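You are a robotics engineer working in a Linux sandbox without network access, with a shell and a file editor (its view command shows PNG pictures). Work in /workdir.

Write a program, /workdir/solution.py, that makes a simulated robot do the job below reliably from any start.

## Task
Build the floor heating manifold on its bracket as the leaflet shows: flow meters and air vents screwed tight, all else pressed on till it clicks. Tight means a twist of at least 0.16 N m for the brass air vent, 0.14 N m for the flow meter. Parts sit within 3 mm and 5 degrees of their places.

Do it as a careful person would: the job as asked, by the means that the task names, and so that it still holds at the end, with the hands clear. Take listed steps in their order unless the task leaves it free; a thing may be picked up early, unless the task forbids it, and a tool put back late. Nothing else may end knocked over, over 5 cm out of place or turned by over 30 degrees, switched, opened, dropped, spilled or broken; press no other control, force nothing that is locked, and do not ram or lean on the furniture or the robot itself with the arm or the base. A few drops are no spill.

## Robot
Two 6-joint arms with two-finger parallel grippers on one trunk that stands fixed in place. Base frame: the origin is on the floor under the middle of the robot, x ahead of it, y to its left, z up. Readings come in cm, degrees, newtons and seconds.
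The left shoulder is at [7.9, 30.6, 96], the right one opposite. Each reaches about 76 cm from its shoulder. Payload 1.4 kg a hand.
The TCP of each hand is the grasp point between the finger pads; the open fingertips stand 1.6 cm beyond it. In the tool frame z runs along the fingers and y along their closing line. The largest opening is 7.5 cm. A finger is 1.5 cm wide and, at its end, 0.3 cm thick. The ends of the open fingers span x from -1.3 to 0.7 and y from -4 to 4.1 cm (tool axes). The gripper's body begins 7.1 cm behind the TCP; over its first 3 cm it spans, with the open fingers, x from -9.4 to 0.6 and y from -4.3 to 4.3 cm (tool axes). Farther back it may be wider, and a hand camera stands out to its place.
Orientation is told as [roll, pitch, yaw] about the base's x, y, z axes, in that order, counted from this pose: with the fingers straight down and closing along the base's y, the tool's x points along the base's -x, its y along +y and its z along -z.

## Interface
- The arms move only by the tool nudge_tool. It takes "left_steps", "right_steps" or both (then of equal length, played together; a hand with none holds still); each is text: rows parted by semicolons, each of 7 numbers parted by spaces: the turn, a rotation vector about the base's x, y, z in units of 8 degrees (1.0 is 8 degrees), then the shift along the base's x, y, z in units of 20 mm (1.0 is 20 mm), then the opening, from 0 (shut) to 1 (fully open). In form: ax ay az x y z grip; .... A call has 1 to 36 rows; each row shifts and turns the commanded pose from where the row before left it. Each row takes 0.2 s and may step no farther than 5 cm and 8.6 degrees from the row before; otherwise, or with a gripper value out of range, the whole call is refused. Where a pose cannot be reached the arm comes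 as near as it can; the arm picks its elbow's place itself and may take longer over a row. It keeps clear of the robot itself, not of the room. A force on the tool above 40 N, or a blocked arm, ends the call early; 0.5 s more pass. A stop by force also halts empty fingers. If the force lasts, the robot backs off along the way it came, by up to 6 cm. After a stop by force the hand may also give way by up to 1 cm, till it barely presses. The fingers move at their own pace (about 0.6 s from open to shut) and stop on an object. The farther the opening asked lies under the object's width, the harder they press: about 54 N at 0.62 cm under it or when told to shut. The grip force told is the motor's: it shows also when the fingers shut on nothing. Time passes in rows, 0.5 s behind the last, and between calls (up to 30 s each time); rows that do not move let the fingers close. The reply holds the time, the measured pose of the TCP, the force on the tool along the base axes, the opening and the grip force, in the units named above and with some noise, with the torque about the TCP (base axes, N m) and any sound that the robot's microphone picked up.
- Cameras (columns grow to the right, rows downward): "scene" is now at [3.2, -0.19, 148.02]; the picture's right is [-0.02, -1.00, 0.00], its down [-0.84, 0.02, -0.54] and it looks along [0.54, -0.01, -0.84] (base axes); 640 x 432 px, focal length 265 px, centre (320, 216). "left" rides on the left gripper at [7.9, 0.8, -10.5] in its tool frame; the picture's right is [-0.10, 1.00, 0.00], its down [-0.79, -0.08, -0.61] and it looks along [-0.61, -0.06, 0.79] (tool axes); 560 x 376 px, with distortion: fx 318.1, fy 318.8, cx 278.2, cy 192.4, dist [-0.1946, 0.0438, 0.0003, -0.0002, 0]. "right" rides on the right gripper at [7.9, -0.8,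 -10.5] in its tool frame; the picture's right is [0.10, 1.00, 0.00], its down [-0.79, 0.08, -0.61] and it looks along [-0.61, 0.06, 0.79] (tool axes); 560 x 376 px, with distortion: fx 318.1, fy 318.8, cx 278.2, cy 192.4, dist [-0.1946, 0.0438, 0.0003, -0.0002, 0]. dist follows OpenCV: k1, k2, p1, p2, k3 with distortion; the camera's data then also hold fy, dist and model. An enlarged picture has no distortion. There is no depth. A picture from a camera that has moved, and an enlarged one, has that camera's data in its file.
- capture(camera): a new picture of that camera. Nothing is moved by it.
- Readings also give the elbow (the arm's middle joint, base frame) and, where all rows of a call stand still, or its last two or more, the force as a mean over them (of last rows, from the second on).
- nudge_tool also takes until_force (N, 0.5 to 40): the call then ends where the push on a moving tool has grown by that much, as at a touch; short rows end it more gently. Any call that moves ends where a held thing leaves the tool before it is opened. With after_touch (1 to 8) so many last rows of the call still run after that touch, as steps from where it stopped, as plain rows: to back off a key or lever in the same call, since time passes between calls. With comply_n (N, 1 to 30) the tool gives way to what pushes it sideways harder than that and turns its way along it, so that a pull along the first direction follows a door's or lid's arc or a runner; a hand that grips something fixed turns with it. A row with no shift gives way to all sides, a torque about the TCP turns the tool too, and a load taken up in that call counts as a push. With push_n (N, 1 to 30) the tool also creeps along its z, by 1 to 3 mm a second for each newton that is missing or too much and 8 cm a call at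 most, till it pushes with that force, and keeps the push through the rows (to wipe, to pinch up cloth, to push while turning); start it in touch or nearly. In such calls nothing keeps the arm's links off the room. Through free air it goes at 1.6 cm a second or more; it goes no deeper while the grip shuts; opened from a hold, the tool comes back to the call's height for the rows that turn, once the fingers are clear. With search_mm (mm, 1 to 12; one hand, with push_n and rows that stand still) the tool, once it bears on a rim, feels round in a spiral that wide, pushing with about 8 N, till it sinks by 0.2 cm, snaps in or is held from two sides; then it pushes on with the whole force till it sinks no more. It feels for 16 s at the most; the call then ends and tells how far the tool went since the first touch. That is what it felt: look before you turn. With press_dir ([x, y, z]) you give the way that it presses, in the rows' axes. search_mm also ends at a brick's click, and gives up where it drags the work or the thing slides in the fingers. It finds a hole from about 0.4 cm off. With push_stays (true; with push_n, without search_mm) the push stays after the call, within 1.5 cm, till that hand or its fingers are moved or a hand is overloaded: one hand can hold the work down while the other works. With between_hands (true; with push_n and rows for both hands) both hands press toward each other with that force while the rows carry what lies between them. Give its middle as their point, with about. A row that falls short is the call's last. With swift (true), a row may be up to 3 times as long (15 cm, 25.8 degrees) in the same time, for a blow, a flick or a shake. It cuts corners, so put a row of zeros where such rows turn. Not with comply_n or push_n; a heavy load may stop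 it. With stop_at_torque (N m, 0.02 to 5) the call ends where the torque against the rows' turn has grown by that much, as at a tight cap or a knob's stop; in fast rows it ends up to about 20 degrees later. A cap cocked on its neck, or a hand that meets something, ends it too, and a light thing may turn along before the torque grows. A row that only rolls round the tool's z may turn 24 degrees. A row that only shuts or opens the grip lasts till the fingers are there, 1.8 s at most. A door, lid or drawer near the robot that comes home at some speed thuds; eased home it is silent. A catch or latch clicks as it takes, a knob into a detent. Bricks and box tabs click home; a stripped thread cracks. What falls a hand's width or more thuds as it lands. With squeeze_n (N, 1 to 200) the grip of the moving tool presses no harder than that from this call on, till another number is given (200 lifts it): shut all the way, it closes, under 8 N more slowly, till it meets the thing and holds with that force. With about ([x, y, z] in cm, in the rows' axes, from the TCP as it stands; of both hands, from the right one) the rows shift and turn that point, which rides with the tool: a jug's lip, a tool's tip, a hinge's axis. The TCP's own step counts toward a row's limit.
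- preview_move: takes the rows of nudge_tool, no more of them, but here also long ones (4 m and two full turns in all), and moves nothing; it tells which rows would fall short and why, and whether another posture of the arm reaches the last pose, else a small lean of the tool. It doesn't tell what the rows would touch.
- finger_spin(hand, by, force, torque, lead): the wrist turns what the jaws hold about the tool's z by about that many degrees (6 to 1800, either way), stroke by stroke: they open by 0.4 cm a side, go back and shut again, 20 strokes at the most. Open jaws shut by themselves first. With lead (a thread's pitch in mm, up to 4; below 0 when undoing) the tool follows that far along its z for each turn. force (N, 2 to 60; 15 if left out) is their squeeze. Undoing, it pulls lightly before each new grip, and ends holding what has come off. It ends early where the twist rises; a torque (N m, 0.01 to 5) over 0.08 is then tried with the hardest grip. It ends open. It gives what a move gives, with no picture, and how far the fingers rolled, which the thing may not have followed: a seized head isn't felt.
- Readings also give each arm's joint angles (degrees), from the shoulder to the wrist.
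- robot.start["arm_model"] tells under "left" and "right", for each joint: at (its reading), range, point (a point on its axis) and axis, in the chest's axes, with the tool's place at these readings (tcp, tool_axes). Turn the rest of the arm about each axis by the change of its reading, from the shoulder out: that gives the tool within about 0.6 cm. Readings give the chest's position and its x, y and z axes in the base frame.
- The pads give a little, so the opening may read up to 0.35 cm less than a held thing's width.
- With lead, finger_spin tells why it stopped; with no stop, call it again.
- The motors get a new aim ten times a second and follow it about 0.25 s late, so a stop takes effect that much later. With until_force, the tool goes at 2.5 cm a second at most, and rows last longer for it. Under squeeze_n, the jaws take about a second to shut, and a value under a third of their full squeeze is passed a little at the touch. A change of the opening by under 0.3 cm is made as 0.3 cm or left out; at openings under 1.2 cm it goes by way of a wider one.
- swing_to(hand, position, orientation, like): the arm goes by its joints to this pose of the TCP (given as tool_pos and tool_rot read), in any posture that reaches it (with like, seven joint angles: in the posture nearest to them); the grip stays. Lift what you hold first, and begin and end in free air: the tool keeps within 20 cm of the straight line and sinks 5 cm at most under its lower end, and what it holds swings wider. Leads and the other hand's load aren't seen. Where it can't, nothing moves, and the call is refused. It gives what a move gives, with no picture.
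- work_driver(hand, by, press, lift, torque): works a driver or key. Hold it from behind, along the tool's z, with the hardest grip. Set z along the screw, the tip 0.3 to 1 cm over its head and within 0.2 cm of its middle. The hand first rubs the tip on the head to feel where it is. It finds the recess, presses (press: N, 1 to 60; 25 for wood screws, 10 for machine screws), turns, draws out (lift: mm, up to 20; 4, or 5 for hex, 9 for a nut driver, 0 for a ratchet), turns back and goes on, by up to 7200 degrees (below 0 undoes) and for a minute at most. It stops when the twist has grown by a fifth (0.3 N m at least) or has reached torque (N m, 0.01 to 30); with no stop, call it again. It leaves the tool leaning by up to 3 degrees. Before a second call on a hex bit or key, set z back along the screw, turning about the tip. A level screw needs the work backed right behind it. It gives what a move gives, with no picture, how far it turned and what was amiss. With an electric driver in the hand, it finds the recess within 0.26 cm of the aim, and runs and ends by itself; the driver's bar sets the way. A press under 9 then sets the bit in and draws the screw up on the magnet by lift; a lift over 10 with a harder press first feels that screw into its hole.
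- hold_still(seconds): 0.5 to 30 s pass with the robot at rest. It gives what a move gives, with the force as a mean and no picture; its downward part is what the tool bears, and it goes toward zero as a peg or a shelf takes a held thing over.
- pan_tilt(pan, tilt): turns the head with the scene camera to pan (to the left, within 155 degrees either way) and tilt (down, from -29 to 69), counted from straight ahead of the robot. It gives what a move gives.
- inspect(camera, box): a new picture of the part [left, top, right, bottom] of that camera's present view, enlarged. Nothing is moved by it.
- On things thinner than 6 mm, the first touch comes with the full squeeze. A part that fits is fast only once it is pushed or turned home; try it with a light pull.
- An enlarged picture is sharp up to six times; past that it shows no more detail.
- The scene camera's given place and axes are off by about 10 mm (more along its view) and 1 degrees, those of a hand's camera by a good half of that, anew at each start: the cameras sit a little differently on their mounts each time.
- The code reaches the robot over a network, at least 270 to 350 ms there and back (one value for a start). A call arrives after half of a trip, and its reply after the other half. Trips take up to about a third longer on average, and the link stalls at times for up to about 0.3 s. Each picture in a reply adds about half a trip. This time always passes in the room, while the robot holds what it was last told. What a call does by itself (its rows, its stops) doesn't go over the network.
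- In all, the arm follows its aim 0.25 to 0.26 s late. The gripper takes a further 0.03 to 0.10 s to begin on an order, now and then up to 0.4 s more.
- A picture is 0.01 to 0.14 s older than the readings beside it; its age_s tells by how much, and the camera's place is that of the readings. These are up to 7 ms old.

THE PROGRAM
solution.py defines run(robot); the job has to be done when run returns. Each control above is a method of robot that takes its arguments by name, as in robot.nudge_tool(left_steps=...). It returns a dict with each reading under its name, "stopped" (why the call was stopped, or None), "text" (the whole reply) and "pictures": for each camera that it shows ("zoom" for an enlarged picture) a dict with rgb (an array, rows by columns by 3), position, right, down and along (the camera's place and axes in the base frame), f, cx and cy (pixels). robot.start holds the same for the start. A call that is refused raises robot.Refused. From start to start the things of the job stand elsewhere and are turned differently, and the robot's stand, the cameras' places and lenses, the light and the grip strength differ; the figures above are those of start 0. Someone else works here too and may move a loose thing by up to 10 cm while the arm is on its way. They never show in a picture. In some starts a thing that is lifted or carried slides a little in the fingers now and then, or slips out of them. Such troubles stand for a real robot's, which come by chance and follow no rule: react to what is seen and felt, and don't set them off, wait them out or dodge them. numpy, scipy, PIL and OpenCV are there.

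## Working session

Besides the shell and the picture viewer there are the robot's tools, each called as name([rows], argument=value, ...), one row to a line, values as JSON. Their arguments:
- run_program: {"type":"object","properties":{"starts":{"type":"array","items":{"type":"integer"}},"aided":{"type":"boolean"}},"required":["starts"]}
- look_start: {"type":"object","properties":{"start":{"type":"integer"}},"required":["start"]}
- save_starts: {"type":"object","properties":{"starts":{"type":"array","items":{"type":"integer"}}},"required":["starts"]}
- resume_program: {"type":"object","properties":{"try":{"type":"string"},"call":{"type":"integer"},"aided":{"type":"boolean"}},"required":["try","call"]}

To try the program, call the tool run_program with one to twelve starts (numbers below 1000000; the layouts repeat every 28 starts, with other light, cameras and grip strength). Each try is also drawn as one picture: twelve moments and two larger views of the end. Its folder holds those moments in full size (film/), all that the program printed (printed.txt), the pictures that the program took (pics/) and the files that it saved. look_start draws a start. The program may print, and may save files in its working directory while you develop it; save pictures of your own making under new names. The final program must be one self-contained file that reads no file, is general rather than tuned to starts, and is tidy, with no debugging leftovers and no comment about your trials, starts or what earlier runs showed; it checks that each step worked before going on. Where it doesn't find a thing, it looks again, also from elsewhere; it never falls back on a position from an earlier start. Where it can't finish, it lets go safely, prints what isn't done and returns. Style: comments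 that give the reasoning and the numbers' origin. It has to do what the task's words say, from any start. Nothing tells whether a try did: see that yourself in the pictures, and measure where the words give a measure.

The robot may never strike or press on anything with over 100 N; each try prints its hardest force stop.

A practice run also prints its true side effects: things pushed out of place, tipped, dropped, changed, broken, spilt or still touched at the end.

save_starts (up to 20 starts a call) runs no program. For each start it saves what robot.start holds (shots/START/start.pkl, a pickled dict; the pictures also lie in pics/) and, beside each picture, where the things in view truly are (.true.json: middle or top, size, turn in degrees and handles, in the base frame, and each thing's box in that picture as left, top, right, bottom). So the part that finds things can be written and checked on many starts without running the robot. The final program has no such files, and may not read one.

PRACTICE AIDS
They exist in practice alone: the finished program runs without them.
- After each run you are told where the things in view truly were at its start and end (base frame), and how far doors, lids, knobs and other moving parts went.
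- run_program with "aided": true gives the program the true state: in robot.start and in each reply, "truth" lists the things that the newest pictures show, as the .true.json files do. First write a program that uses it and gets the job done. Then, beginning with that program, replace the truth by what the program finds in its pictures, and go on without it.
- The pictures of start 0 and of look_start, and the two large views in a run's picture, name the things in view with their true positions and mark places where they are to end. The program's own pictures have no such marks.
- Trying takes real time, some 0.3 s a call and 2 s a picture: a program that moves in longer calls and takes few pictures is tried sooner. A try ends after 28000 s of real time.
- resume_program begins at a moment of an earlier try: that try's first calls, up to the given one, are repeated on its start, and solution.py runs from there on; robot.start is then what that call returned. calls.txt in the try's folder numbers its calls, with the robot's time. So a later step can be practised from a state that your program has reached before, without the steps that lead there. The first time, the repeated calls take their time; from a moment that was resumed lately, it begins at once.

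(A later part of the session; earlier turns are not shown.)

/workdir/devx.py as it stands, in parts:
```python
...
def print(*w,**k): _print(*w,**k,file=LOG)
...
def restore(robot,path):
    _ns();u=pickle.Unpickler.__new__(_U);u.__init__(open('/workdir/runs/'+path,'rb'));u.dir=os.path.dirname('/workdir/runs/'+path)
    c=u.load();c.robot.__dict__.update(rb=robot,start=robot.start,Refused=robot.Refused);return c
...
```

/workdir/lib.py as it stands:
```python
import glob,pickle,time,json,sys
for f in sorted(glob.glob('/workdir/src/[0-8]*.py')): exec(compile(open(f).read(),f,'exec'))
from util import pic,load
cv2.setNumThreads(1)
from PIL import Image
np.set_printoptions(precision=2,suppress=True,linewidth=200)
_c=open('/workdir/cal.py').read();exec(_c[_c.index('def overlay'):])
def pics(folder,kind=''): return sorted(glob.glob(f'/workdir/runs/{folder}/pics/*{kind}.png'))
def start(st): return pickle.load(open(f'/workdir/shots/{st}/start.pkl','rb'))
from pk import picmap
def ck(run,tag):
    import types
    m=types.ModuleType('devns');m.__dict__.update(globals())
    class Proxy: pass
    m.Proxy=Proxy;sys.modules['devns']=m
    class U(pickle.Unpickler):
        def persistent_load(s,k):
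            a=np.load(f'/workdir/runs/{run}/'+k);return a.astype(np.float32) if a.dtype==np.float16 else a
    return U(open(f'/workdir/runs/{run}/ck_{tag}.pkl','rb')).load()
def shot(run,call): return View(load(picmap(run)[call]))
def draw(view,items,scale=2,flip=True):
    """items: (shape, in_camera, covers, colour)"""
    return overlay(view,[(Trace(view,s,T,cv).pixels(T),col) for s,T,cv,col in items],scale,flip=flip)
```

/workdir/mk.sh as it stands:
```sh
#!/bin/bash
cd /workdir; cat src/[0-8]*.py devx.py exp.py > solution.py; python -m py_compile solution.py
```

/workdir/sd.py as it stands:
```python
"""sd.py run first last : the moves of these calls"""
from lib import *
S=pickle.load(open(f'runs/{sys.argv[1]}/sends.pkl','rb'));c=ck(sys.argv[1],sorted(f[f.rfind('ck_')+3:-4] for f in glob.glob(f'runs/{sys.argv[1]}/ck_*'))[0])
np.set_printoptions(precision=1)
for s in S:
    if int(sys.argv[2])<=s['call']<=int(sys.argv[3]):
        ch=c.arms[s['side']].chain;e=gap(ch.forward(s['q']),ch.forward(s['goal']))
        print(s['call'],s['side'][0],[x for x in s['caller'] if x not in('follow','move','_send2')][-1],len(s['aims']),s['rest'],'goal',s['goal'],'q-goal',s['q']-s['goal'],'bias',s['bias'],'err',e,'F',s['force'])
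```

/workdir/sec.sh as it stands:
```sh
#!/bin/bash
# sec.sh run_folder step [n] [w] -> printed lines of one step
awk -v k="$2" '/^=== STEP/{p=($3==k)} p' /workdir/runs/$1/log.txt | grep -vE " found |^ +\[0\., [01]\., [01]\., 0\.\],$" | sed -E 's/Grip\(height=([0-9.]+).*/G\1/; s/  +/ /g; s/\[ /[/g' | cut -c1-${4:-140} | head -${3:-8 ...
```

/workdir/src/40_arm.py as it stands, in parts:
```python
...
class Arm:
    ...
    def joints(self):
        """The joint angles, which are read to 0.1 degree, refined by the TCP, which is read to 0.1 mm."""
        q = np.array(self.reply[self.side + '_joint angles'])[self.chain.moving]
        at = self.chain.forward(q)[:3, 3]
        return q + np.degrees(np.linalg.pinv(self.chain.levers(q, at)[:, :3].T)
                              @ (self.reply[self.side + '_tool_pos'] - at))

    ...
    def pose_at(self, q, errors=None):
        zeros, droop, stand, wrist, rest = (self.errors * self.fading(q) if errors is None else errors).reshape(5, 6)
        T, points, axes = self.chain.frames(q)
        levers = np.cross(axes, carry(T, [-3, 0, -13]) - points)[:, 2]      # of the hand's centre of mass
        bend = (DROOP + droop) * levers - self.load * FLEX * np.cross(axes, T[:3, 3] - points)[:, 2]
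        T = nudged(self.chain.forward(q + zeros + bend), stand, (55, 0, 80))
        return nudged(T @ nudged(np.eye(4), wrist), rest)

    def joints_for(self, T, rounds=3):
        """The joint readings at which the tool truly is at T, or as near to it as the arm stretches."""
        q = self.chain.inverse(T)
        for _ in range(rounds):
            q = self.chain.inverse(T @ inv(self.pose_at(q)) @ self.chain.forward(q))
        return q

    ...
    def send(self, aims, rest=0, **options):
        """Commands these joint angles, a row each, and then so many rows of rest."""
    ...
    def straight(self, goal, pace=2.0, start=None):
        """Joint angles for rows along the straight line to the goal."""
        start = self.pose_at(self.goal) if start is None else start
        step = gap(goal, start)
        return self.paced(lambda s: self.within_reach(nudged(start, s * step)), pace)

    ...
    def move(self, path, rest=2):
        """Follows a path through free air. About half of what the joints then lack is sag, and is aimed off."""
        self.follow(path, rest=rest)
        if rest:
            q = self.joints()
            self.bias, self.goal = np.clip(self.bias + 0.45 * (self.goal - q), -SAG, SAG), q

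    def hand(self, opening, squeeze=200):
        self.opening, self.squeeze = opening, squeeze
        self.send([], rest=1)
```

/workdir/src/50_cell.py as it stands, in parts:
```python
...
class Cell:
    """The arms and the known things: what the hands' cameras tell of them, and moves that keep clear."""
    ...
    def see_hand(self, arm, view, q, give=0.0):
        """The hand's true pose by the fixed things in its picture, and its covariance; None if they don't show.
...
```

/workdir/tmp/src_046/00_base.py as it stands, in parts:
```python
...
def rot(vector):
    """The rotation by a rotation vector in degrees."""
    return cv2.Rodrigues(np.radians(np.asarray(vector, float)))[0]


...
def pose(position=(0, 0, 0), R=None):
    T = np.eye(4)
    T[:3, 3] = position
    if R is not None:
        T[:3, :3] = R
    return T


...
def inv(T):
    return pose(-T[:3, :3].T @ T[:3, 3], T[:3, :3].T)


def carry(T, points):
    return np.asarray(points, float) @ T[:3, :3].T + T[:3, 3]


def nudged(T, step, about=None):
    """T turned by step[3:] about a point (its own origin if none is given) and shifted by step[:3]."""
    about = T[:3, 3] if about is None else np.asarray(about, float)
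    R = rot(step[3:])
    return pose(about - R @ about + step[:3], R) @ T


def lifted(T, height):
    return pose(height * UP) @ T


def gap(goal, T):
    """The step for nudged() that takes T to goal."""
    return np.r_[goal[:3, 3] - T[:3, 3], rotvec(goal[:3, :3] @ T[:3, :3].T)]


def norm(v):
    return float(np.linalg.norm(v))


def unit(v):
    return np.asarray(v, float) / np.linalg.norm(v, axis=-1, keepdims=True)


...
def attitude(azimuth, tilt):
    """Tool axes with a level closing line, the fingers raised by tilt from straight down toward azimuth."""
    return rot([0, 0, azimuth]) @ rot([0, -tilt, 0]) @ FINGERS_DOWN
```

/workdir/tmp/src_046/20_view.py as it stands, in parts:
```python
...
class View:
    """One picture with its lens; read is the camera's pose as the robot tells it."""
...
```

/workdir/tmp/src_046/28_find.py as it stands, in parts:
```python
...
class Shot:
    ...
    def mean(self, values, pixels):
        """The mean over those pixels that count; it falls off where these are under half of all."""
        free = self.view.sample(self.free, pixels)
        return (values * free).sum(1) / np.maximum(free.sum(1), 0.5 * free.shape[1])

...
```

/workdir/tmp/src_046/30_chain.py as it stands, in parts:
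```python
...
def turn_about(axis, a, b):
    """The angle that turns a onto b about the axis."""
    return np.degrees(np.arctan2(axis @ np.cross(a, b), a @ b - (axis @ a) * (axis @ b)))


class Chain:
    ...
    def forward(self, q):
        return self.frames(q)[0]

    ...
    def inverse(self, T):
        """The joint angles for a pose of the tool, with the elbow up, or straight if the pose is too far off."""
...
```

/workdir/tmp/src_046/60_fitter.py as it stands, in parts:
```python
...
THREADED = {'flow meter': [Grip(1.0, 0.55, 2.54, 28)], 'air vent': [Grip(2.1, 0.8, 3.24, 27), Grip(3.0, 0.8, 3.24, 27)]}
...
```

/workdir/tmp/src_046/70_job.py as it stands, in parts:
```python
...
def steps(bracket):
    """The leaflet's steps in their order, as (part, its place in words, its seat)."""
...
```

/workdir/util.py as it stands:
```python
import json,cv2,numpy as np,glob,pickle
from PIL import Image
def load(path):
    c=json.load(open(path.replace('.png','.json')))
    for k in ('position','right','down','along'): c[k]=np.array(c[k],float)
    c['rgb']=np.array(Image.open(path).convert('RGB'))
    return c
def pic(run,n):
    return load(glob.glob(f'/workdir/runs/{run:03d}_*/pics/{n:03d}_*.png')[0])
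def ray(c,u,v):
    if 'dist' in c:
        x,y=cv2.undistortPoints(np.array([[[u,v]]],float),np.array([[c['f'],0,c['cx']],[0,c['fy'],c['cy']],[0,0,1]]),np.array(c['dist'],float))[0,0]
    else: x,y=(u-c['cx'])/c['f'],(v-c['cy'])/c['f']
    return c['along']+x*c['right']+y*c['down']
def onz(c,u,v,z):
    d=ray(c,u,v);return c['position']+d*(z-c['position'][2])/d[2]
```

resume_program(try="051_start73", call=247, aided=true)

```text
start 73: the program ran to its end; ended at 605 s after 71 calls; force stops 0; side effects: heat bar red is still touched; picture: runs/053_start73/film.png
truly, at the start (base frame, cm): red flow bar middle [53.0, 31.8, 78.3], turned 24.0 degrees; blue return bar middle [56.2, 24.5, 78.3], turned 24.0 degrees; flow meter middle [62.9, -21.2, 78.6], turned -75.0 degrees; flow meter middle [64.5, -27.0, 78.6], turned -75.0 degrees; flow meter middle [66.0, -32.8, 78.6], turned -75.0 degrees; red locking collar middle [44.3, 4.1, 74.9], turned -94.0 degrees; red locking collar middle [44.5, -3.1, 74.9], turned -111.0 degrees; red locking collar middle [42.5, -14.9, 74.9], turned -82.0 degrees; brass air vent middle [57.1, -22.8, 78.3], turned -75.0 degrees; brass air vent middle [60.3, -34.3, 78.3], turned -75.0 degrees; white valve head middle [41.1, -20.8, 76.7], turned -79.0 degrees; white valve head middle [42.1, -30.2, 76.7], turned -104.0 degrees; white valve head middle [40.9, -39.6, 76.7], turned -94.0 degrees; red thermometer middle [50.8, -24.5, 75.8], turned -75.0 degrees; blue thermometer middle [54.0, -36.1, 75.8], turned -75.0 degrees; bar rest middle [55.3, 28.5, 75.3], turned -66.0 degrees
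truly, at the end (base frame, cm): red flow bar middle [62.5, -0.7, 84.3], turned -90.0 degrees; blue return bar middle [52.5, -0.7, 80.3], turned -90.0 degrees; flow meter middle [62.5, -1.5, 89.4], turned 142.0 degrees; flow meter middle [62.5, 4.0, 89.0], turned -76.0 degrees; red locking collar middle [44.3, 4.1, 74.9], turned -94.0 degrees; red locking collar middle [44.5, -3.1, 74.9], turned -111.0 degrees; red locking collar middle [42.5, -14.9, 74.9], turned -82.0 degrees; white valve head middle [41.1, -20.8, 76.7], turned -79.0 degrees; white valve head middle [40.9, -39.6, 76.7], turned -94.0 degrees; manifold leaflet middle [83.8, 20.0, 87.3], turned -87.0 degrees; drilled parts block middle [58.4, -28.6, 75.1], turned -75.0 degrees; wiring chart middle [84.0, -24.0, 87.2], turned 90.0 degrees; bar rest middle [55.3, 28.5, 75.3], turned -66.0 degrees
```

```bash
cd /workdir; cat runs/053_start73/log.txt | sed -E 's/  +/ /g; s/\[ /[/g' | cut -c1-200
```

```text
start q-aim [-0.33 0.17 -0.38 -1.46 0.5 0.47] qq-q [-0. -0.2 0. -1. -0.3 0.3] F [0. 0. 1.] toe model [62.37 -1.88 87.68] true [61.27 -2.51 87.08] [-0. 0.4 -0.4]
0 q-aim [-0.44 -1.16 0.39 -4.87 -0.56 0.22] qq-q [-0.2 0.3 -0.5 0.6 -1. 0.2] F [-7. -8. 11.] toe model [63.14 -1.5 90.02] true None None
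1 q-aim [-0.47 -0.52 1.21 1.56 -1.29 -0.46] qq-q [-0. 0.3 -0.6 0.3 -0. 0.1] F [-10. -8. 4.] toe model [61.25 -2.18 86.89] true None None
2 q-aim [-0.39 -0.54 0.87 2.33 -1.15 -0.37] qq-q [-0.1 0.2 -0.3 -0. -0.2 0.1] F [-8. -7. 8.] toe model [61.19 -2.2 86.83] true [60.79 -2.49 87. ] [0.2 -0.6 -3. ]
3 q-aim [-0.39 -0.23 -0.23 3.71 -1.36 -0.36] qq-q [-0. 0.2 -0.3 0. -0.1 0.1] F [-10. -9. 9.] toe model [61.19 -2.22 86.78] true [61.21 -2.47 87.03] [0.2 -0.2 0. ]
4 q-aim [-0.2 -0.47 0.3 3.2 -0.75 0.31] qq-q [-0. 0.2 -0.3 0.1 0.1 0.1] F [-15. -8. 10.] toe model [61.22 -2.22 86.79] true [61.2 -2.45 87.02] [0.2 -0.2 0. ]
5 q-aim [-0.02 -0.51 0.35 2.71 -0.17 0.45] qq-q [-0.1 0.1 -0.1 -0.1 -0.1 0.1] F [-13. -6. 5.] toe model [61.22 -2.32 86.76] true [61.19 -2.44 87.01] [0.1 -0.1 -0. ]
6 q-aim [-0. -0.74 -0.06 2.62 0.44 0.5 ] qq-q [-0.1 0.1 -0.2 0. 0. 0. ] F [-18. -9. 10.] toe model [61.35 -2.56 86.63] true [61.19 -2.43 86.99] [0.1 -0.2 0.2]
7 q-aim [0.03 -0.94 0.68 1.62 0.54 0.5 ] qq-q [-0. 0.1 -0.1 -0.1 -0.1 -0. ] F [-14. -6. 8.] toe model [61.34 -2.58 86.68] true [61.2 -2.41 86.98] [0.1 -0.1 0.2]
8 q-aim [0.17 -0.66 0.41 1.51 0.98 0.49] qq-q [-0. -0.1 0.2 -0.3 -0. -0.1] F [-12. -4. 7.] toe model [61.35 -2.61 86.71] true [61.21 -2.41 86.97] [0.1 0. 0.4]
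9 q-aim [0.05 -0.6 0.18 1.57 0.1 0.02] qq-q [-0. 0. 0.1 -0.2 -0. -0.1] F [-6. -0. 5.] toe model [61.38 -2.56 86.77] true [61.21 -2.39 86.96] [0.1 0. 0.3]
10 q-aim [-0.06 1.13 0.27 4.32 -0.59 0.03] qq-q [-0. -0.4 0.2 -1.1 -0.1 -0.2] F [2. 4. 0.] toe model [60.58 -3.09 84.76] true [61.28 -2.53 84.08] [0.4 -3. 0.4]
wait q-aim [0.1 -0.1 0.17 -0.86 0.43 -0.08] qq-q [-0. -0. 0.1 -0.2 -0. -0.1] F [-1. 3. 5.] toe model [61.89 -2.31 86.98] true [61.26 -2.37 86.95] [0.1 -0.1 0.2]
open q-aim [-0.07 -0.51 1.4 -1.31 0.44 0.01] qq-q [-0.1 -0.1 0.2 -0.3 -0.1 -0.1] F [-1. -0. 1.] toe model [61.83 -2.61 86.69] true [61.28 -2.76 86.65] [0.1 0.2 0.1]
0 q-aim [-0.16 -0.71 0.51 -2.03 0.87 1.84] qq-q [-0. 0.5 0.2 0.8 -0.2 -0.5] F [-3. -1. 4.] toe model [62.33 -2.28 87.51] true [61.17 -2.76 86.34] [-1.3 0.8 -0.1]
1 q-aim [-0.18 0.45 0.46 0.6 0.91 1.43] qq-q [-0.1 0. -0.1 -0.3 -0.4 -0.2] F [1. 1. -1.] toe model [61.98 -2.48 86.61] true [61.88 -2.4 86.54] [-0. 0.5 0. ]
2 q-aim [-0.08 0.47 0.16 0.48 1.13 1.42] qq-q [-0.1 -0.1 0.3 -0.5 -0.3 -0.2] F [4. 3. -1.] toe model [62.02 -2.36 86.78] true [61.98 -2.27 86.78] [0.1 0.2 0.1]
3 q-aim [-0.15 0.4 0.33 0.15 1.04 1.24] qq-q [-0. 0.1 -0.1 -0.1 -0.4 -0.2] F [3. 1. 0.] toe model [62.11 -2.29 86.79] true [62.07 -2.26 86.84] [0. 0. -0.]
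4 q-aim [-0.07 0.44 0.23 0.28 1.22 1.49] qq-q [-0.1 0.1 -0.1 -0.2 -0.5 -0.4] F [3. 1. -1.] toe model [62.07 -2.17 86.81] true [62.02 -2.12 86.83] [0. -0. -0.1]
5 q-aim [-0.08 0.37 0.22 0.35 1.19 1.43] qq-q [-0.1 0. 0.1 -0.2 -0.4 -0.2] F [3. 1. -0.] toe model [61.99 -2.18 86.8 ] true [61.98 -2.19 86.84] [0. -0.1 -0.1]
6 q-aim [-0.09 -0.34 0.52 -0.94 1.2 1.33] qq-q [-0.1 0.2 -0.3 0.1 -0.4 -0. ] F [-4. -2. 1.] toe model [62.01 -2.09 86.87] true [62.01 -2.15 87.05] [0.2 -0.2 -0.2]
7 q-aim [-0.1 -0.38 0.74 -1.28 1.16 1.27] qq-q [-0.1 0.2 -0.5 0.2 -0.4 -0.1] F [-4. -2. 1.] toe model [61.99 -2.01 86.88] true [61.96 -2.07 87.04] [0.2 -0.3 -0.2]
8 q-aim [-0.13 -0.44 0.72 -1.02 0.8 1.14] qq-q [-0.1 0.2 -0.3 0.1 -0.3 0.1] F [-2. -0. 0.] toe model [61.81 -1.96 86.87] true [61.79 -2. 87.04] [0.2 -0.3 -0.2]
9 q-aim [-0.08 -0.87 1.49 -2.04 1.19 1.52] qq-q [-0.1 0.4 -0.5 0.2 -0.5 -0. ] F [-0. 0. 1.] toe model [61.83 -1.88 87.03] true [61.64 -1.86 87.18] [0.2 -0.3 -0.1]
10 q-aim [-0.15 -0.55 2.76 -2.02 0.85 1.77] qq-q [-0. 0.1 -1. 1.1 -0.3 -0.1] F [4. 2. -0.] toe model [61.21 -2.01 86.24] true None None
0 q-aim [-0.19 -1.35 1.61 -4.19 -0.43 -0.09] qq-q [-0. 0.8 -0.3 1.1 -0.1 0.4] F [-3. -2. 5.] toe model [62.38 -1.55 88.24] true None None
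1 q-aim [-0.16 0.15 1.06 -0.21 -0.36 -0.07] qq-q [-0. 0.2 -0.4 -0.1 -0.2 0.1] F [1. 0. -2.] toe model [61.73 -1.84 86.76] true [61.73 -2.02 86.76] [0.1 -0.1 -0.2]
2 q-aim [-0.04 0.39 0.26 0.33 -0.25 0.03] qq-q [-0.1 0.2 -0.4 -0.1 0. 0.2] F [4. 1. -0.] toe model [61.89 -1.82 86.85] true [61.89 -1.9 86.88] [0.1 -0.1 -0. ]
3 q-aim [-0.14 0.23 0.75 -0.22 -0.29 0.15] qq-q [-0.1 0.1 -0.2 -0.1 0. 0.2] F [3. 1. -1.] toe model [61.94 -1.98 86.87] true [61.95 -2.05 86.91] [0.1 -0.1 -0. ]
4 q-aim [-0.08 0.48 -0. 0.52 -0.26 -0.09] qq-q [-0.1 0.2 -0.3 0. 0. 0.1] F [3. 1. -1.] toe model [62.01 -1.99 86.81] true [61.98 -2.03 86.85] [0. -0.1 0. ]
5 q-aim [-0.2 0.4 0.12 -0.32 -0.57 0.05] qq-q [-0.1 0.1 -0.1 -0.1 0.1 0.1] F [-1. -1. -1.] toe model [62.08 -2.08 86.92] true [62.07 -2.11 86.98] [0.1 -0. 0. ]
6 q-aim [-0.04 -0.32 0.62 -1.28 -0.15 -0.3 ] qq-q [-0.1 0. -0. -0.1 0.1 0. ] F [-3. -3. -1.] toe model [62.03 -2.13 86.87] true [62.04 -2.11 87.06] [0.1 -0.1 0.1]
7 q-aim [-0.06 -0.34 0.48 -0.87 -0.16 -0.09] qq-q [-0. 0. 0.1 -0.2 0.1 0.1] F [-1. -1. 1.] toe model [61.97 -2.19 86.87] true [62.02 -2.24 87.05] [0.1 -0.2 0. ]
8 q-aim [-0.11 -0.48 0.94 -1.34 -0.53 -0.31] qq-q [-0. -0. 0.1 0. 0.3 0.3] F [-4. -2. -0.] toe model [61.91 -2.26 86.83] true [61.95 -2.35 86.98] [0.1 0.1 0.1]
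9 q-aim [-0.1 -0.12 -0.13 -0.77 -0.41 0.02] qq-q [-0. -0.1 0.3 -0.1 0.2 0.1] F [-1. -1. 2.] toe model [62.02 -2.25 87.03] true [62.05 -2.36 87.16] [0.1 0.1 -0.1]
10 q-aim [-0.12 1.11 -0.72 0.55 -0.07 0.02] qq-q [-0.1 -0.6 0.5 -0.1 -0. 0.1] F [4. 2. -1.] toe model [61.64 -2.69 86.2 ] true None None
```

```bash
cd /workdir; cat > t73.py <<'E'
from lib import *
import collections
np.set_printoptions(precision=1,linewidth=200,suppress=True)
def slack(ch,T):
    (base, shoulder, elbow, hinge), (swivel, pitch, yaw, roll) = ch.points[:4], ch.axes[[0, 1, 4, 5]]
    motion = T @ inv(ch.tool)
    q0 = turn_about(swivel, ch.wrist - base, carry(motion, ch.wrist) - base)
    motion = nudged(motion, np.r_[0, 0, 0, -q0 * swivel], base)
    new_roll = motion[:3, :3] @ roll
    new_yaw = unit(np.cross(pitch, new_roll)) * np.sign(yaw @ np.cross(pitch, roll))
    R = rot(turn_about(pitch, yaw, new_yaw) * pitch)
    span = carry(motion, ch.wrist) + R @ (hinge - ch.wrist) - shoulder
    return norm(elbow-shoulder)+norm(hinge-elbow)-norm(span)
rows=[]
for d in sorted(glob.glob('runs/051_start*')+glob.glob('runs/047_start*')):
    r=d[5:]
    S=pickle.load(open(d+'/sends.pkl','rb'));c=ck(r,'6' if glob.glob(d+'/ck_6.pkl') else 'prep')
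    G=collections.OrderedDict()
    for s in S:
        if 'turn' in s['caller'] and len(s['aims'])>6 and norm(s['q']-s['goal'])>0:
            ch=c.arms[s['side']].chain;e=gap(ch.forward(s['q']),ch.forward(s['goal']))
            G.setdefault((s['side'],tuple(np.round(s['goal']/5).astype(int)*5)),[]).append((e,s['goal']))
    for k,v in G.items():
        if len(v)<3: continue
        a=c.arms[k[0]];q=v[0][1];T=a.chain.forward(q);H=pose(T[:3,3],a.pose_at(q)[:3,:3])
        rows.append((slack(a.chain,H),slack(a.chain,T),r,k[0],q[2],np.mean([x[0][:3] for x in v],0),gap(a.pose_at(q),T)))
for x in sorted(rows,key=lambda x:x[0])[:22]: print('%.2f %.2f'%x[:2],x[2],x[3],'%.0f'%x[4],x[5],x[6])
E
python t73.py
```

```text
Traceback (most recent call last):
  File "/workdir/t73.py", line 17, in <module>
    S=pickle.load(open(d+'/sends.pkl','rb'));c=ck(r,'6' if glob.glob(d+'/ck_6.pkl') else 'prep')
                  ~~~~^^^^^^^^^^^^^^^^^^^^^
FileNotFoundError: [Errno 2] No such file or directory: 'runs/047_start57/sends.pkl'
```

```bash
cd /workdir; sed -i "s/+glob.glob('runs\/047_start\*')/+glob.glob('runs\/049_start*')/" t73.py; python t73.py; df -h /workdir | tail -1
```

```text
-0.64 1.32 049_start65 left 40 [ 0.4 -0.3  0.4] [ 0.9  2.8 -1.2 -0.9  5.8 -1. ]
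-0.27 1.28 051_start72 right 39 [ 0.1  0.  -0.1] [ 0.8 -0.3 -1.2 -3.4  2.5 -0.8]
-0.11 0.99 051_start88 left 36 [ 0.2 -0.1  0.1] [-0.9  1.5 -0.7  0.1  4.2  0.6]
0.16 1.42 051_start63 right 41 [ 0.1  0.1 -0.1] [ 2.2 -0.4 -0.7 -2.4  2.7  0.1]
0.29 1.48 049_start67 right 41 [-0.1 -0.  -0.1] [ 1.3 -0.2 -0.5 -3.   0.9 -1.3]
0.55 1.88 051_start60 left 45 [ 0.1  0.1 -0.2] [ 1.2  0.3 -0.8  0.1  4.3  0.4]
0.81 2.07 049_start63 right 46 [-0.   0.1 -0.1] [ 2.5 -0.7 -0.9 -3.6  2.  -0.5]
0.82 1.83 051_start69 right 44 [-0.1  0.  -0.2] [ 1.6  0.4 -1.1 -0.8  1.9 -0.9]
0.88 2.13 051_start63 right 47 [-0.1  0.1 -0.1] [ 2.6 -0.6 -1.  -3.6  2.1 -0.4]
1.03 2.22 049_start68 right 47 [ 0.   0.  -0.1] [-0.3 -1.3 -1.2 -1.8  2.3 -0.7]
1.31 1.12 051_start60 right 38 [-0.1  0.  -0.1] [ 1.  -0.5 -0.   1.9 -0.9 -1.2]
1.32 2.22 051_start71 right 48 [-0.1  0.1 -0.1] [-0.9 -0.7 -1.1 -1.   2.  -0.4]
1.38 1.46 051_start86 right 41 [-0.1  0.1 -0.1] [ 0.4 -1.3  0.1 -2.3 -0.6  0.1]
1.42 2.35 051_start71 right 48 [-0.1  0.1 -0.1] [-0.9 -0.8 -1.3 -1.1  2.2 -0.3]
1.45 1.36 051_start70 right 40 [-0.1  0.1 -0. ] [ 0.6 -0.2 -0.2  1.5 -0.9 -1.4]
1.54 1.14 051_start88 right 38 [-0.   0.1 -0.1] [-1.2  0.8  0.   1.8 -0.9 -0.4]
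1.55 1.63 051_start86 right 43 [-0.1  0.1 -0.1] [ 0.4 -1.3  0.1 -2.4 -0.9 -0. ]
1.61 1.17 051_start85 right 38 [-0.1  0.1 -0.1] [-1.   0.1  0.3 -0.1 -1.3  0.1]
1.70 0.91 049_start68 left 35 [-0.4  0.3 -0.9] [-1.1 -0.5  0.7 -1.1 -2.3 -0.4]
1.73 1.30 049_start65 right 40 [-0.1 -0.1 -0.2] [ 0.1  1.9  0.7 -2.1 -1.2  1.4]
1.77 1.80 051_start56 right 44 [-0.1  0.1 -0.1] [ 0.9 -0.6 -0.7  2.5  1.  -0.1]
1.77 1.76 051_start56 right 44 [-0.   0.1 -0.1] [ 0.9 -0.6 -0.8  2.3  1.2  0.3]
/dev/vda        252G  7.3G   74G   9% /
```

```bash
cd /workdir; cat > t74.py <<'E'
from lib import *
rows=[];lk=[]
for d in sorted(glob.glob('runs/051_start*')+glob.glob('runs/049_start*')):
    r=d[5:]
    S=pickle.load(open(d+'/sends.pkl','rb'));c=ck(r,'prep')
    for s in S:
        if 'move' in s['caller'] and s['rest']>=2 and len(s['aims']):
            ch=c.arms[s['side']].chain;e=gap(ch.forward(s['q']),ch.forward(s['goal']))
            rows.append((s['goal'][2],norm(e[:3]),int(r[9:]),s['call'],[x for x in s['caller'] if x not in('follow','move','_send2')][-2:],s['held']))
    for l in pickle.load(open(d+'/looks.pkl','rb')):
        if l['call']>30 and l['give']==0 and (l['seen'] is not None): lk.append((l['q'][2],norm(gap(l['seen'][0],l['T'])[:3])))
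A=np.array([x[:2] for x in rows]);L=np.array(lk)
for a,b in zip((10,20,25,30,35,40,45,50,60,80),(20,25,30,35,40,45,50,60,80,180)):
    m=(A[:,0]>=a)&(A[:,0]<b);n=(L[:,0]>=a)&(L[:,0]<b)
    print(a,b,m.sum(),np.percentile(A[m,1],[50,90,99,100]) if m.any() else '','looks',n.sum(),np.percentile(L[n,1],[50,90,100]) if n.any() else '')
import collections
print(collections.Counter((tuple(x[4]),x[5]) for x in rows if x[0]<38).most_common(20))
for x in sorted(rows,key=lambda x:-x[1])[:15]: print('%.0f %.2f'%x[:2],*x[2:])
E
python t74.py
```

```text
10 20 0  looks 0 
20 25 5 [0.79 1.28 1.55 1.58] looks 0 
25 30 2 [0.18 0.21 0.21 0.21] looks 1 [0.37 0.37 0.37]
30 35 53 [0.23 0.76 1.27 1.32] looks 11 [0.17 0.24 0.27]
35 40 179 [0.15 0.42 0.87 1.07] looks 24 [0.15 0.26 0.3 ]
40 45 253 [0.15 0.47 0.83 0.99] looks 51 [0.15 0.27 0.56]
45 50 479 [0.14 0.41 0.7  1.05] looks 95 [0.15 0.26 0.51]
50 60 538 [0.14 0.31 0.55 0.94] looks 136 [0.12 0.22 0.46]
60 80 595 [0.14 0.3  0.65 3.04] looks 202 [0.14 0.22 0.35]
80 180 1180 [0.15 0.32 0.58 0.85] looks 345 [0.14 0.23 0.32]
[((('turn', 'settle'), None), 49), ((('settle', '_move'), None), 23), ((('align', 'settle'), 'collar'), 14), ((('bring', 'travel'), 'collar'), 6), ((('mount', 'screw'), None), 6), ((('align', 'settle'), 'red thermometer'), 6), ((('align', 'settle'), 'flow meter'), 4), ((('go_to_see', 'travel'), None), 3), ((('bring', 'travel'), 'red thermometer'), 3), ((('take', 'settle'), None), 3), ((('mount', 'release'), None), 2), ((('align', 'settle'), 'red bar'), 2), ((('release', '_move'), None), 1), ((('screw', '_move'), None), 1), ((('put', 'travel'), 'flow meter'), 1), ((('bring', 'take'), None), 1)]
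70 3.04 73 640 ['turn', 'settle'] None
70 3.02 73 641 ['turn', 'settle'] None
24 1.58 72 168 ['align', 'settle'] flow meter
32 1.32 73 323 ['mount', 'screw'] None
32 1.22 73 289 ['mount', 'screw'] None
32 1.12 73 243 ['mount', 'screw'] None
37 1.07 68 382 ['settle', '_move'] None
45 1.05 63 534 ['mount', 'release'] None
34 1.03 73 325 ['turn', 'settle'] None
40 1.03 85 608 ['align', 'settle'] collar
34 1.00 73 245 ['turn', 'settle'] None
42 0.99 88 148 ['turn', 'settle'] None
46 0.98 68 197 ['settle', '_move'] None
71 0.95 65 81 ['release', '_move'] None
50 0.94 60 416 ['bring', 'travel'] air vent
```

```bash
cd /workdir; ./sec.sh 051_start73 4 32 150 | tail -20; python sd.py 051_start73 630 642 | cut -c1-200;  ./sec.sh 051_start60 13 50 170
```

```text
[620 1321] held 0.78 0.79 [0.01 0.01 0.05 -0.02 -0.02 0.08]
[620 1321] hand 0.75 1322 [-0. 0.01 0.03 0.09 -0.08 -0.02]
[620 1321] gauge [-0.03 -0.04 0.52 0.08 -0.04 -0.33] by joints [-0.12 -0.08 0.49] [3.35 0.57 2.16]
[624 1329] held 0.75 0.78 [0.06 -0.01 0.01 -0.03 -0.02 -0.01]
[624 1329] hand 0.74 693 [-0.15 -0.04 -0.25 0.14 0.6 -0.07]
[624 1329] gauge [0. 0.29 0.49 0.6 0.23 0.12] by joints [0.16 0.3 0.7 ] [2.55 -0.88 -6.91]
[628 1336] stroke right 1.0 55 15.0 -22.5
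[630 1339] hand 0.74 1277 [-0. 0.26 -0.07 0.01 0.23 0.29]
[632 1342] hand 0.72 1271 [-0.06 0.04 0.14 0.12 -0.15 -0.04]
[634 1345] hand 0.72 1571 [0.03 -0.06 -0.06 -0.03 -0.04 -0.02]
[636 1349] width 2.48
[637 1352] turned 40.1 False 0.11 2.49
 [642] SAID ['stopped in row 9 (right hand): the force on the tool passed its limit at 40 N (the readings are from after the stop); the commanded pose
[642 0] state ('right_tool_pos', [60.52, -8.55, 85.4]) ('right_force', [-8.6, -1.6, 7.0]) ('right_mean force', [-30.47, -6.11, 21.78]) ('right_finger_
flow meter, right socket: right arm stopped in row 9 (right hand): the force on the tool passed its limit at 40 N (the readings are from after the sto
[650 1371] stroke left 1.0 65 7.5 -30.0
[652 1381] hand 0.78 1282 [-0.06 -0.12 0.1 -0.02 -0.13 -0.12]
[654 1384] hand 0.73 1173 [-0.13 -0.14 0.07 -0.13 -0.03 -0.07]
[656 1387] hand 0.75 1404 [0.06 0.11 -0.07 0.1 -0.19 -0.06]
[658 1391] width 2.5
631 r screw 5 2 goal [ 26.7  53.4  61.2  20.6 114.7  17.7] q-goal [ 0.1 -0.3  0.9 -0.6  0.1 -0.4] bias [ 0.  -0.4  0.8 -0.6 -0.2 -0.4] err [-0.1 -0.  -0.1 -0.4 -0.   0.3] F [-3.3 -1.4  0.1]
633 r screw 3 2 goal [22.9 49.7 69.3 12.4 96.6  3.6] q-goal [ 0.  -0.1  0.2 -0.4  0.1  0.1] bias [-0.  -0.2  0.4 -0.3 -0.2 -0.2] err [ 0.   0.   0.1  0.1 -0.3 -0.1] F [ 3.   1.3 -0.5]
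635 r settle 2 2 goal [22.9 50.2 70.1 11.1 96.6  3.6] q-goal [-0.1  0.1 -0.1  0.2 -0.4 -0.1] bias [-0.  -0.2  0.3 -0.1 -0.3 -0.3] err [-0.   0.  -0.1  0.   0.2  0.3] F [-1.1 -0.5  0.7]
636 r hand 0 1 goal [22.8 50.3 70.  11.3 96.2  3.5] q-goal [ 0.   0.   0.1 -0.1  0.1 -0.2] bias [-0.  -0.2  0.3 -0.2 -0.1 -0.2] err [ 0.   0.  -0.  -0.2 -0.1  0.1] F [-1.2 -0.6  0.6]
637 r turn 5 2 goal [ 29.7  66.9  35.1  43.  130.4  35.4] q-goal [-0.2  2.1 -0.1  4.9 -2.  -0.5] bias [-0.  -0.2  0.3 -0.2 -0.1 -0.2] err [-1.9 -0.8 -3.1 -2.3  7.   1.2] F [ 2.  -2.3 -9.6]
638 r hand 0 1 goal [ 29.7  66.9  35.1  43.  130.4  35.4] q-goal [ 0.1  0.9 -1.4  1.6  0.2  0.3] bias [-0.  -0.2  0.3 -0.2 -0.1 -0.2] err [-0.2 -0.1 -0.3 -0.6  0.8 -0.2] F [ 4.9  2.2 -1.9]
639 r screw 6 0 goal [22.9 50.2 70.1 11.1 96.6  3.6] q-goal [ 0.7 -2.3  0.1  0.2  2.6  1.2] bias [-0.  -0.2  0.3 -0.2 -0.1 -0.2] err [ 0.1  0.1  2.3  0.1 -2.3 -2.1] F [-26.1  -3.6  23.4]
640 r settle 1 2 goal [22.9 50.2 70.1 11.1 96.6  3.6] q-goal [ 0.3 -1.1  0.6  7.7  0.5  0.4] bias [-0.  -0.2  0.3 -0.2 -0.1 -0.2] err [-2.6 -0.9 -1.2 -2.9  6.6 -0.3] F [-20.7  -4.5  11.2]
641 r settle 7 2 goal [22.9 50.2 70.1 11.1 96.6  3.6] q-goal [ 0.3 -0.6 -0.   8.1  0.6  0.5] bias [-0.1  0.3  0.  -3.6 -0.3 -0.3] err [-2.6 -0.9 -1.3 -3.   6.8 -0.5] F [-27.5  -6.4  17.8]
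642 r settle 7 2 goal [23.2 49.4 69.9 20.2 97.3  4. ] q-goal [0. 0. 0. 0. 0. 0.] bias [-0.3  0.5  0.  -4.5 -0.6 -0.5] err [0. 0. 0. 0. 0. 0.] F [-30.5  -6.1  21.8]
=== STEP 13 red thermometer red bar
[811 1763] plan 1.0 right red thermometer [56.13 -27.63] 0.0 (2.25, 0.15, 4.0) 50 0.0 0.0 -7.5
[813 1774] thing red thermometer 0.85 79 [0.12 -0.18 -0. -0. -0.02 -0. ]
[815 1777] thing red thermometer 0.79 109 [0.03 -0.02 -0. -0.01 -0.01 -0. ]
[817 1780] thing red thermometer 0.79 352 [-0.1 0. 0. -0.01 -0.04 0. ]
[818 1783] width 3.9
[823 1796] held 0.73 0.77 [0.12 0. -0.17 0.05 -0.13 -0.06]
[823 1796] hand 0.73 986 [-0.18 0.03 -0.21 -0.01 -0.08 0.23]
[823 1796] off [-0.26 0.07 -0.26 -0.14 0.16 0.25]
[825 1799] held 0.78 0.8 [0.1 0. -0.14 0.07 -0.19 -0.08]
[825 1799] hand 0.71 1014 [-0.08 0.12 0.07 0.03 -0.17 0.14]
[825 1799] off [0.1 0.12 -0.01 -0.01 -0.02 0.03]
[828 1803] held 0.76 0.79 [0.11 -0. -0.16 0.08 -0.19 -0.11]
[828 1803] hand 0.72 1029 [-0.09 0.02 -0.1 -0.12 0.02 0.17]
[828 1803] off [-0.06 0.03 -0.11 0.15 0.1 0.1 ]
[831 1808] held 0.77 0.84 SLID [0.12 0. -0.17 -0.11 -0.16 0.14]
[831 1808] hand 0.72 913 [0.02 -0.02 0.13 0.12 -0.17 0.03]
[831 1808] gauge [-0.14 -0.03 1.26 -0.15 -0.24 0.02] by joints [-0.19 -0.05 1.15] [-1.32 -2.46 -0.14]
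[836 1817] plan 0.96 left red thermometer [53.82 9.95] 0.0 (2.25, 0.15, 4.0) 80 -60.0 -52.5 -82.5
[839 1832] hand 0.7 897 [0.16 0.1 -0.01 -0.13 0.22 0.37]
[839 1832] thing red thermometer 0.89 51 [-0.18 0.05 -0.49 -1.48 1.19 -0.01]
[841 1835] hand 0.73 884 [-0.02 0.01 -0.01 0.01 0. -0.11]
[841 1835] thing red thermometer 0.83 69 [0.1 -0.25 0.11 1.15 -0.03 -0.02]
[843 1838] hand 0.65 1109 [-0.03 0.06 0.04 -0.08 -0.06 0.13]
[843 1838] thing red thermometer 0.72 166 [0.04 0.06 0. 1.08 -0.44 -0.02]
[844 1842] width 3.85
[849 1849] held 0.78 0.81 [-0.09 -0.01 0.07 0.03 -0.11 -0.13]
[849 1849] hand 0.66 853 [-0.12 -0.13 -0.11 -0.08 0.06 -0.25]
[849 1849] off [-0.12 -0.05 -0.01 -0.08 -0.18 -0.08]
[852 1854] held 0.79 0.83 [-0.07 -0.01 0.05 0.03 -0.13 -0.06]
[852 1854] hand 0.68 872 [0.07 -0.01 0.13 -0.2 -0.56 -0.35]
[852 1854] gauge [0.05 -0.07 1.44 -0.18 -0.17 -0.5 ] by joints [-0.11 -0.03 1.26] [-2.99 1.34 1.99]
[855 1860] push 0 [0. -0.06 1.05] [-4. 4. 4.8] 
[856 1861] push 5 [-0.06 -0.03 0.61] [-2.6 3.1 7.5] 
[857 1863] push 10 [-0.2 0.02 0.01] [0.8 1.4 9.8] 
[858 1865] push 15 [-0.28 0.19 -0.29] [5.5 -1.6 11.4] 
[859 1867] push 20 [-0.55 -0.02 -0.69] [2.5 1.1 14.8] 
 [860] SAID ['stopped in row 4 (left hand): the force on the tool passed its limit at 52 N (the readings are from after the stop); the commanded pose is now the measured 
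[860 0] state ('left_tool_pos', [61.3, 10.0, 90.33]) ('left_force', [-6.9, 10.5, 5.7]) ('left_finger_force', 59.0) ('left_joint angles', [10.0, 42.6, 0.0, 104.0, -46.3, 5
red thermometer, red bar: left arm stopped in row 4 (left hand): the force on the tool passed its limit at 52 N (the readings are from after the stop); the commanded pose
[867 1880] occupant red thermometer 0.87 [-0.04 -0.01 0.63 1.48 -1.34 0. ]
[870 1880] plan 0.95 left red thermometer [63.78 9.83] 2.0 (2.25, 0.15, 4.0) 80 -37.5 -37.5 -82.5
[872 1890] hand 0.76 931 [0.1 0.15 0.06 -0.07 -0.07 0.27]
[872 1890] thing red thermometer 0.89 53 [0.04 -0.03 -0.19 1.11 1.94 0.08]
[874 1894] hand 0.72 973 [0.03 0.03 0.03 -0.04 0.11 -0.14]
[874 1894] thing red thermometer 0.86 72 [0.06 -0.04 -0.03 -1.56 -0.99 -0.03]
[877 1899] hand 0.56 542 [-0. -0.09 -0.14 0.08 -0.09 0. ]
[877 1899] thing red thermometer 0.82 173 [0.01 0.05 0.07 -0.03 0.03 0. ]
[879 1902] hand 0.42 502 [0.01 -0.02 -0.05 -0.07 0.06 -0.01]
[879 1902] thing red thermometer 0.77 174 [0.05 0.1 -0.02 0. 0.09 0. ]
```

```bash
cd /workdir; cat > tmp/exp_73.py <<'E'
def go(robot):
    c=restore(robot,'051_start73/ck_3.pkl');c.robot.n=247
    S={s['call']:s for s in pickle.load(open('/workdir/runs/051_start73/sends.pkl','rb'))}
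    a=c.arms['right'];a.reply=robot.start;a.aim=S[247]['aim'];a.goal=S[247]['goal'];a.opening=0;a.squeeze=28;a.lost=False
    Cell.note=lambda *w:None
    a.hand(5)
    foot=lifted(c.steps[3][2],.265+8);g=THREADED['flow meter'][0]
    a.move(a.straight(lifted(a.pose_at(a.goal),2)@pose([0,0,-3]),0.7))
    a.move(a.straight(pose([55,-4,93],attitude(0,50)),1))
    def at(el):
        for x in np.arange(50,75,0.05):
            q=a.joints_for(pose([x,-4,93],attitude(0,50)))
            if q[2]<el: return q
    def watch(tag,q,n=5):
        print(tag,'reply t',a.reply['time'],'q-aim',a.joints()-q,'read',a.chain.forward(a.joints())[:3,3],'aim',a.chain.forward(q)[:3,3])
        L=[]
        for i in range(n):
            r=c.robot.capture(camera='right');L.append(r)
        for r in L:
            v=View(r['pictures']['right']);qq=a.chain.inverse(v.read@inv(a.told_mount))
            seen=c.see_hand(a,v,qq,give=0.7)
            print('   t %.2f'%r['time'],'q-aim',(qq-q).round(1),'model',a.pose_at(qq)[:3,3],'true',seen and seen[0][:3,3],seen and gap(seen[0],a.pose_at(qq))[3:].round(1))
    Q={e:at(e) for e in (65,50,42,34,26)}
    for e in (65,50,34,50,42,34,26,50):
        a.send([Q[e]],rest=0);watch('to %d'%e,Q[e])
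E
cp tmp/exp_73.py exp.py; ./mk.sh
```

```text
(no output)
```

resume_program(try="051_start73", call=247, aided=true)

```text
start 73: the program crashed; ended at 547 s after 10 calls; force stops 0; side effects: none; picture: runs/054_start73/film.png
truly, at the start (base frame, cm): red flow bar middle [53.0, 31.8, 78.3], turned 24.0 degrees; blue return bar middle [56.2, 24.5, 78.3], turned 24.0 degrees; flow meter middle [62.9, -21.2, 78.6], turned -75.0 degrees; flow meter middle [64.5, -27.0, 78.6], turned -75.0 degrees; flow meter middle [66.0, -32.8, 78.6], turned -75.0 degrees; red locking collar middle [44.3, 4.1, 74.9], turned -94.0 degrees; red locking collar middle [44.5, -3.1, 74.9], turned -111.0 degrees; red locking collar middle [42.5, -14.9, 74.9], turned -82.0 degrees; brass air vent middle [57.1, -22.8, 78.3], turned -75.0 degrees; brass air vent middle [60.3, -34.3, 78.3], turned -75.0 degrees; white valve head middle [41.1, -20.8, 76.7], turned -79.0 degrees; white valve head middle [42.1, -30.2, 76.7], turned -104.0 degrees; white valve head middle [40.9, -39.6, 76.7], turned -94.0 degrees; red thermometer middle [50.8, -24.5, 75.8], turned -75.0 degrees; blue thermometer middle [54.0, -36.1, 75.8], turned -75.0 degrees; bar rest middle [55.3, 28.5, 75.3], turned -66.0 degrees
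truly, at the end (base frame, cm): red flow bar middle [62.5, -0.7, 84.3], turned -90.0 degrees; blue return bar middle [52.5, -0.7, 80.3], turned -90.0 degrees; flow meter middle [62.5, -1.5, 89.5], turned -119.0 degrees; flow meter middle [64.5, -27.0, 78.6], turned -75.0 degrees; flow meter middle [62.5, 4.0, 89.0], turned -76.0 degrees; red locking collar middle [44.3, 4.1, 74.9], turned -94.0 degrees; red locking collar middle [44.5, -3.1, 74.9], turned -111.0 degrees; red locking collar middle [42.5, -14.9, 74.9], turned -82.0 degrees; brass air vent middle [57.1, -22.8, 78.3], turned -75.0 degrees; white valve head middle [41.1, -20.8, 76.7], turned -79.0 degrees; white valve head middle [42.1, -30.2, 76.7], turned -104.0 degrees; red thermometer middle [50.8, -24.5, 75.8], turned -75.0 degrees; drilled parts block middle [58.4, -28.6, 75.1], turned -75.0 degrees; wiring chart middle [84.0, -24.0, 87.2], turned 90.0 degrees; bar rest middle [55.3, 28.5, 75.3], turned -66.0 degrees; manifold leaflet middle [83.8, 20.0, 87.3], turned -87.0 degrees
Traceback (most recent call last):
  File "solution.py", line 2271, in run
    try: go(robot)
         ~~^^^^^^^
  File "solution.py", line 2297, in go
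    a.send([Q[e]],rest=0);watch('to %d'%e,Q[e])
                          ~~~~~^^^^^^^^^^^^^^^^
  File "solution.py", line 2294, in watch
    print('   t %.2f'%r['time'],'q-aim',(qq-q).round(1),'model',a.pose_at(qq)[:3,3],'true',seen and seen[0][:3,3],seen and gap(seen[0],a.pose_at(qq))[3:].round(1))
                      ~^^^^^^^^
KeyError: 'time'
```

```bash
cd /workdir; cat runs/054_start73/log.txt | sed -E 's/  +/ /g; s/\[ /[/g' | cut -c1-170
```

```text
to 65 reply t 544.3 q-aim [-0.26 0.69 -0.24 0.35 0.08 0.12] read [57.22 -4.24 91.06] aim [57.16 -3.95 91.63]
```

```bash
cd /workdir; sed -i "s/print('   t %.2f'%r\['time'\],/print('   ',/" tmp/exp_73.py; cp tmp/exp_73.py exp.py; ./mk.sh
```

```text
(no output)
```

resume_program(try="051_start73", call=247, aided=true)

```text
start 73: the program ran to its end; ended at 584 s after 52 calls; force stops 0; side effects: none; picture: runs/055_start73/film.png
truly, at the start (base frame, cm): red flow bar middle [53.0, 31.8, 78.3], turned 24.0 degrees; blue return bar middle [56.2, 24.5, 78.3], turned 24.0 degrees; flow meter middle [62.9, -21.2, 78.6], turned -75.0 degrees; flow meter middle [64.5, -27.0, 78.6], turned -75.0 degrees; flow meter middle [66.0, -32.8, 78.6], turned -75.0 degrees; red locking collar middle [44.3, 4.1, 74.9], turned -94.0 degrees; red locking collar middle [44.5, -3.1, 74.9], turned -111.0 degrees; red locking collar middle [42.5, -14.9, 74.9], turned -82.0 degrees; brass air vent middle [57.1, -22.8, 78.3], turned -75.0 degrees; brass air vent middle [60.3, -34.3, 78.3], turned -75.0 degrees; white valve head middle [41.1, -20.8, 76.7], turned -79.0 degrees; white valve head middle [42.1, -30.2, 76.7], turned -104.0 degrees; white valve head middle [40.9, -39.6, 76.7], turned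 -94.0 degrees; red thermometer middle [50.8, -24.5, 75.8], turned -75.0 degrees; blue thermometer middle [54.0, -36.1, 75.8], turned -75.0 degrees; bar rest middle [55.3, 28.5, 75.3], turned -66.0 degrees
truly, at the end (base frame, cm): red flow bar middle [62.5, -0.7, 84.3], turned -90.0 degrees; blue return bar middle [52.5, -0.7, 80.3], turned -90.0 degrees; flow meter middle [62.5, -1.5, 89.5], turned -117.0 degrees; flow meter middle [64.5, -27.0, 78.6], turned -75.0 degrees; flow meter middle [62.5, 4.0, 89.0], turned -76.0 degrees; red locking collar middle [44.3, 4.1, 74.9], turned -94.0 degrees; red locking collar middle [44.5, -3.1, 74.9], turned -111.0 degrees; red locking collar middle [42.5, -14.9, 74.9], turned -82.0 degrees; brass air vent middle [57.1, -22.8, 78.3], turned -75.0 degrees; white valve head middle [41.1, -20.8, 76.7], turned -79.0 degrees; white valve head middle [42.1, -30.2, 76.7], turned -104.0 degrees; red thermometer middle [50.8, -24.5, 75.8], turned -75.0 degrees; drilled parts block middle [58.4, -28.6, 75.1], turned -75.0 degrees; wiring chart middle [84.0, -24.0, 87.2], turned 90.0 degrees; bar rest middle [55.3, 28.5, 75.3], turned -66.0 degrees; manifold leaflet middle [83.8, 20.0, 87.3], turned -87.0 degrees
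```

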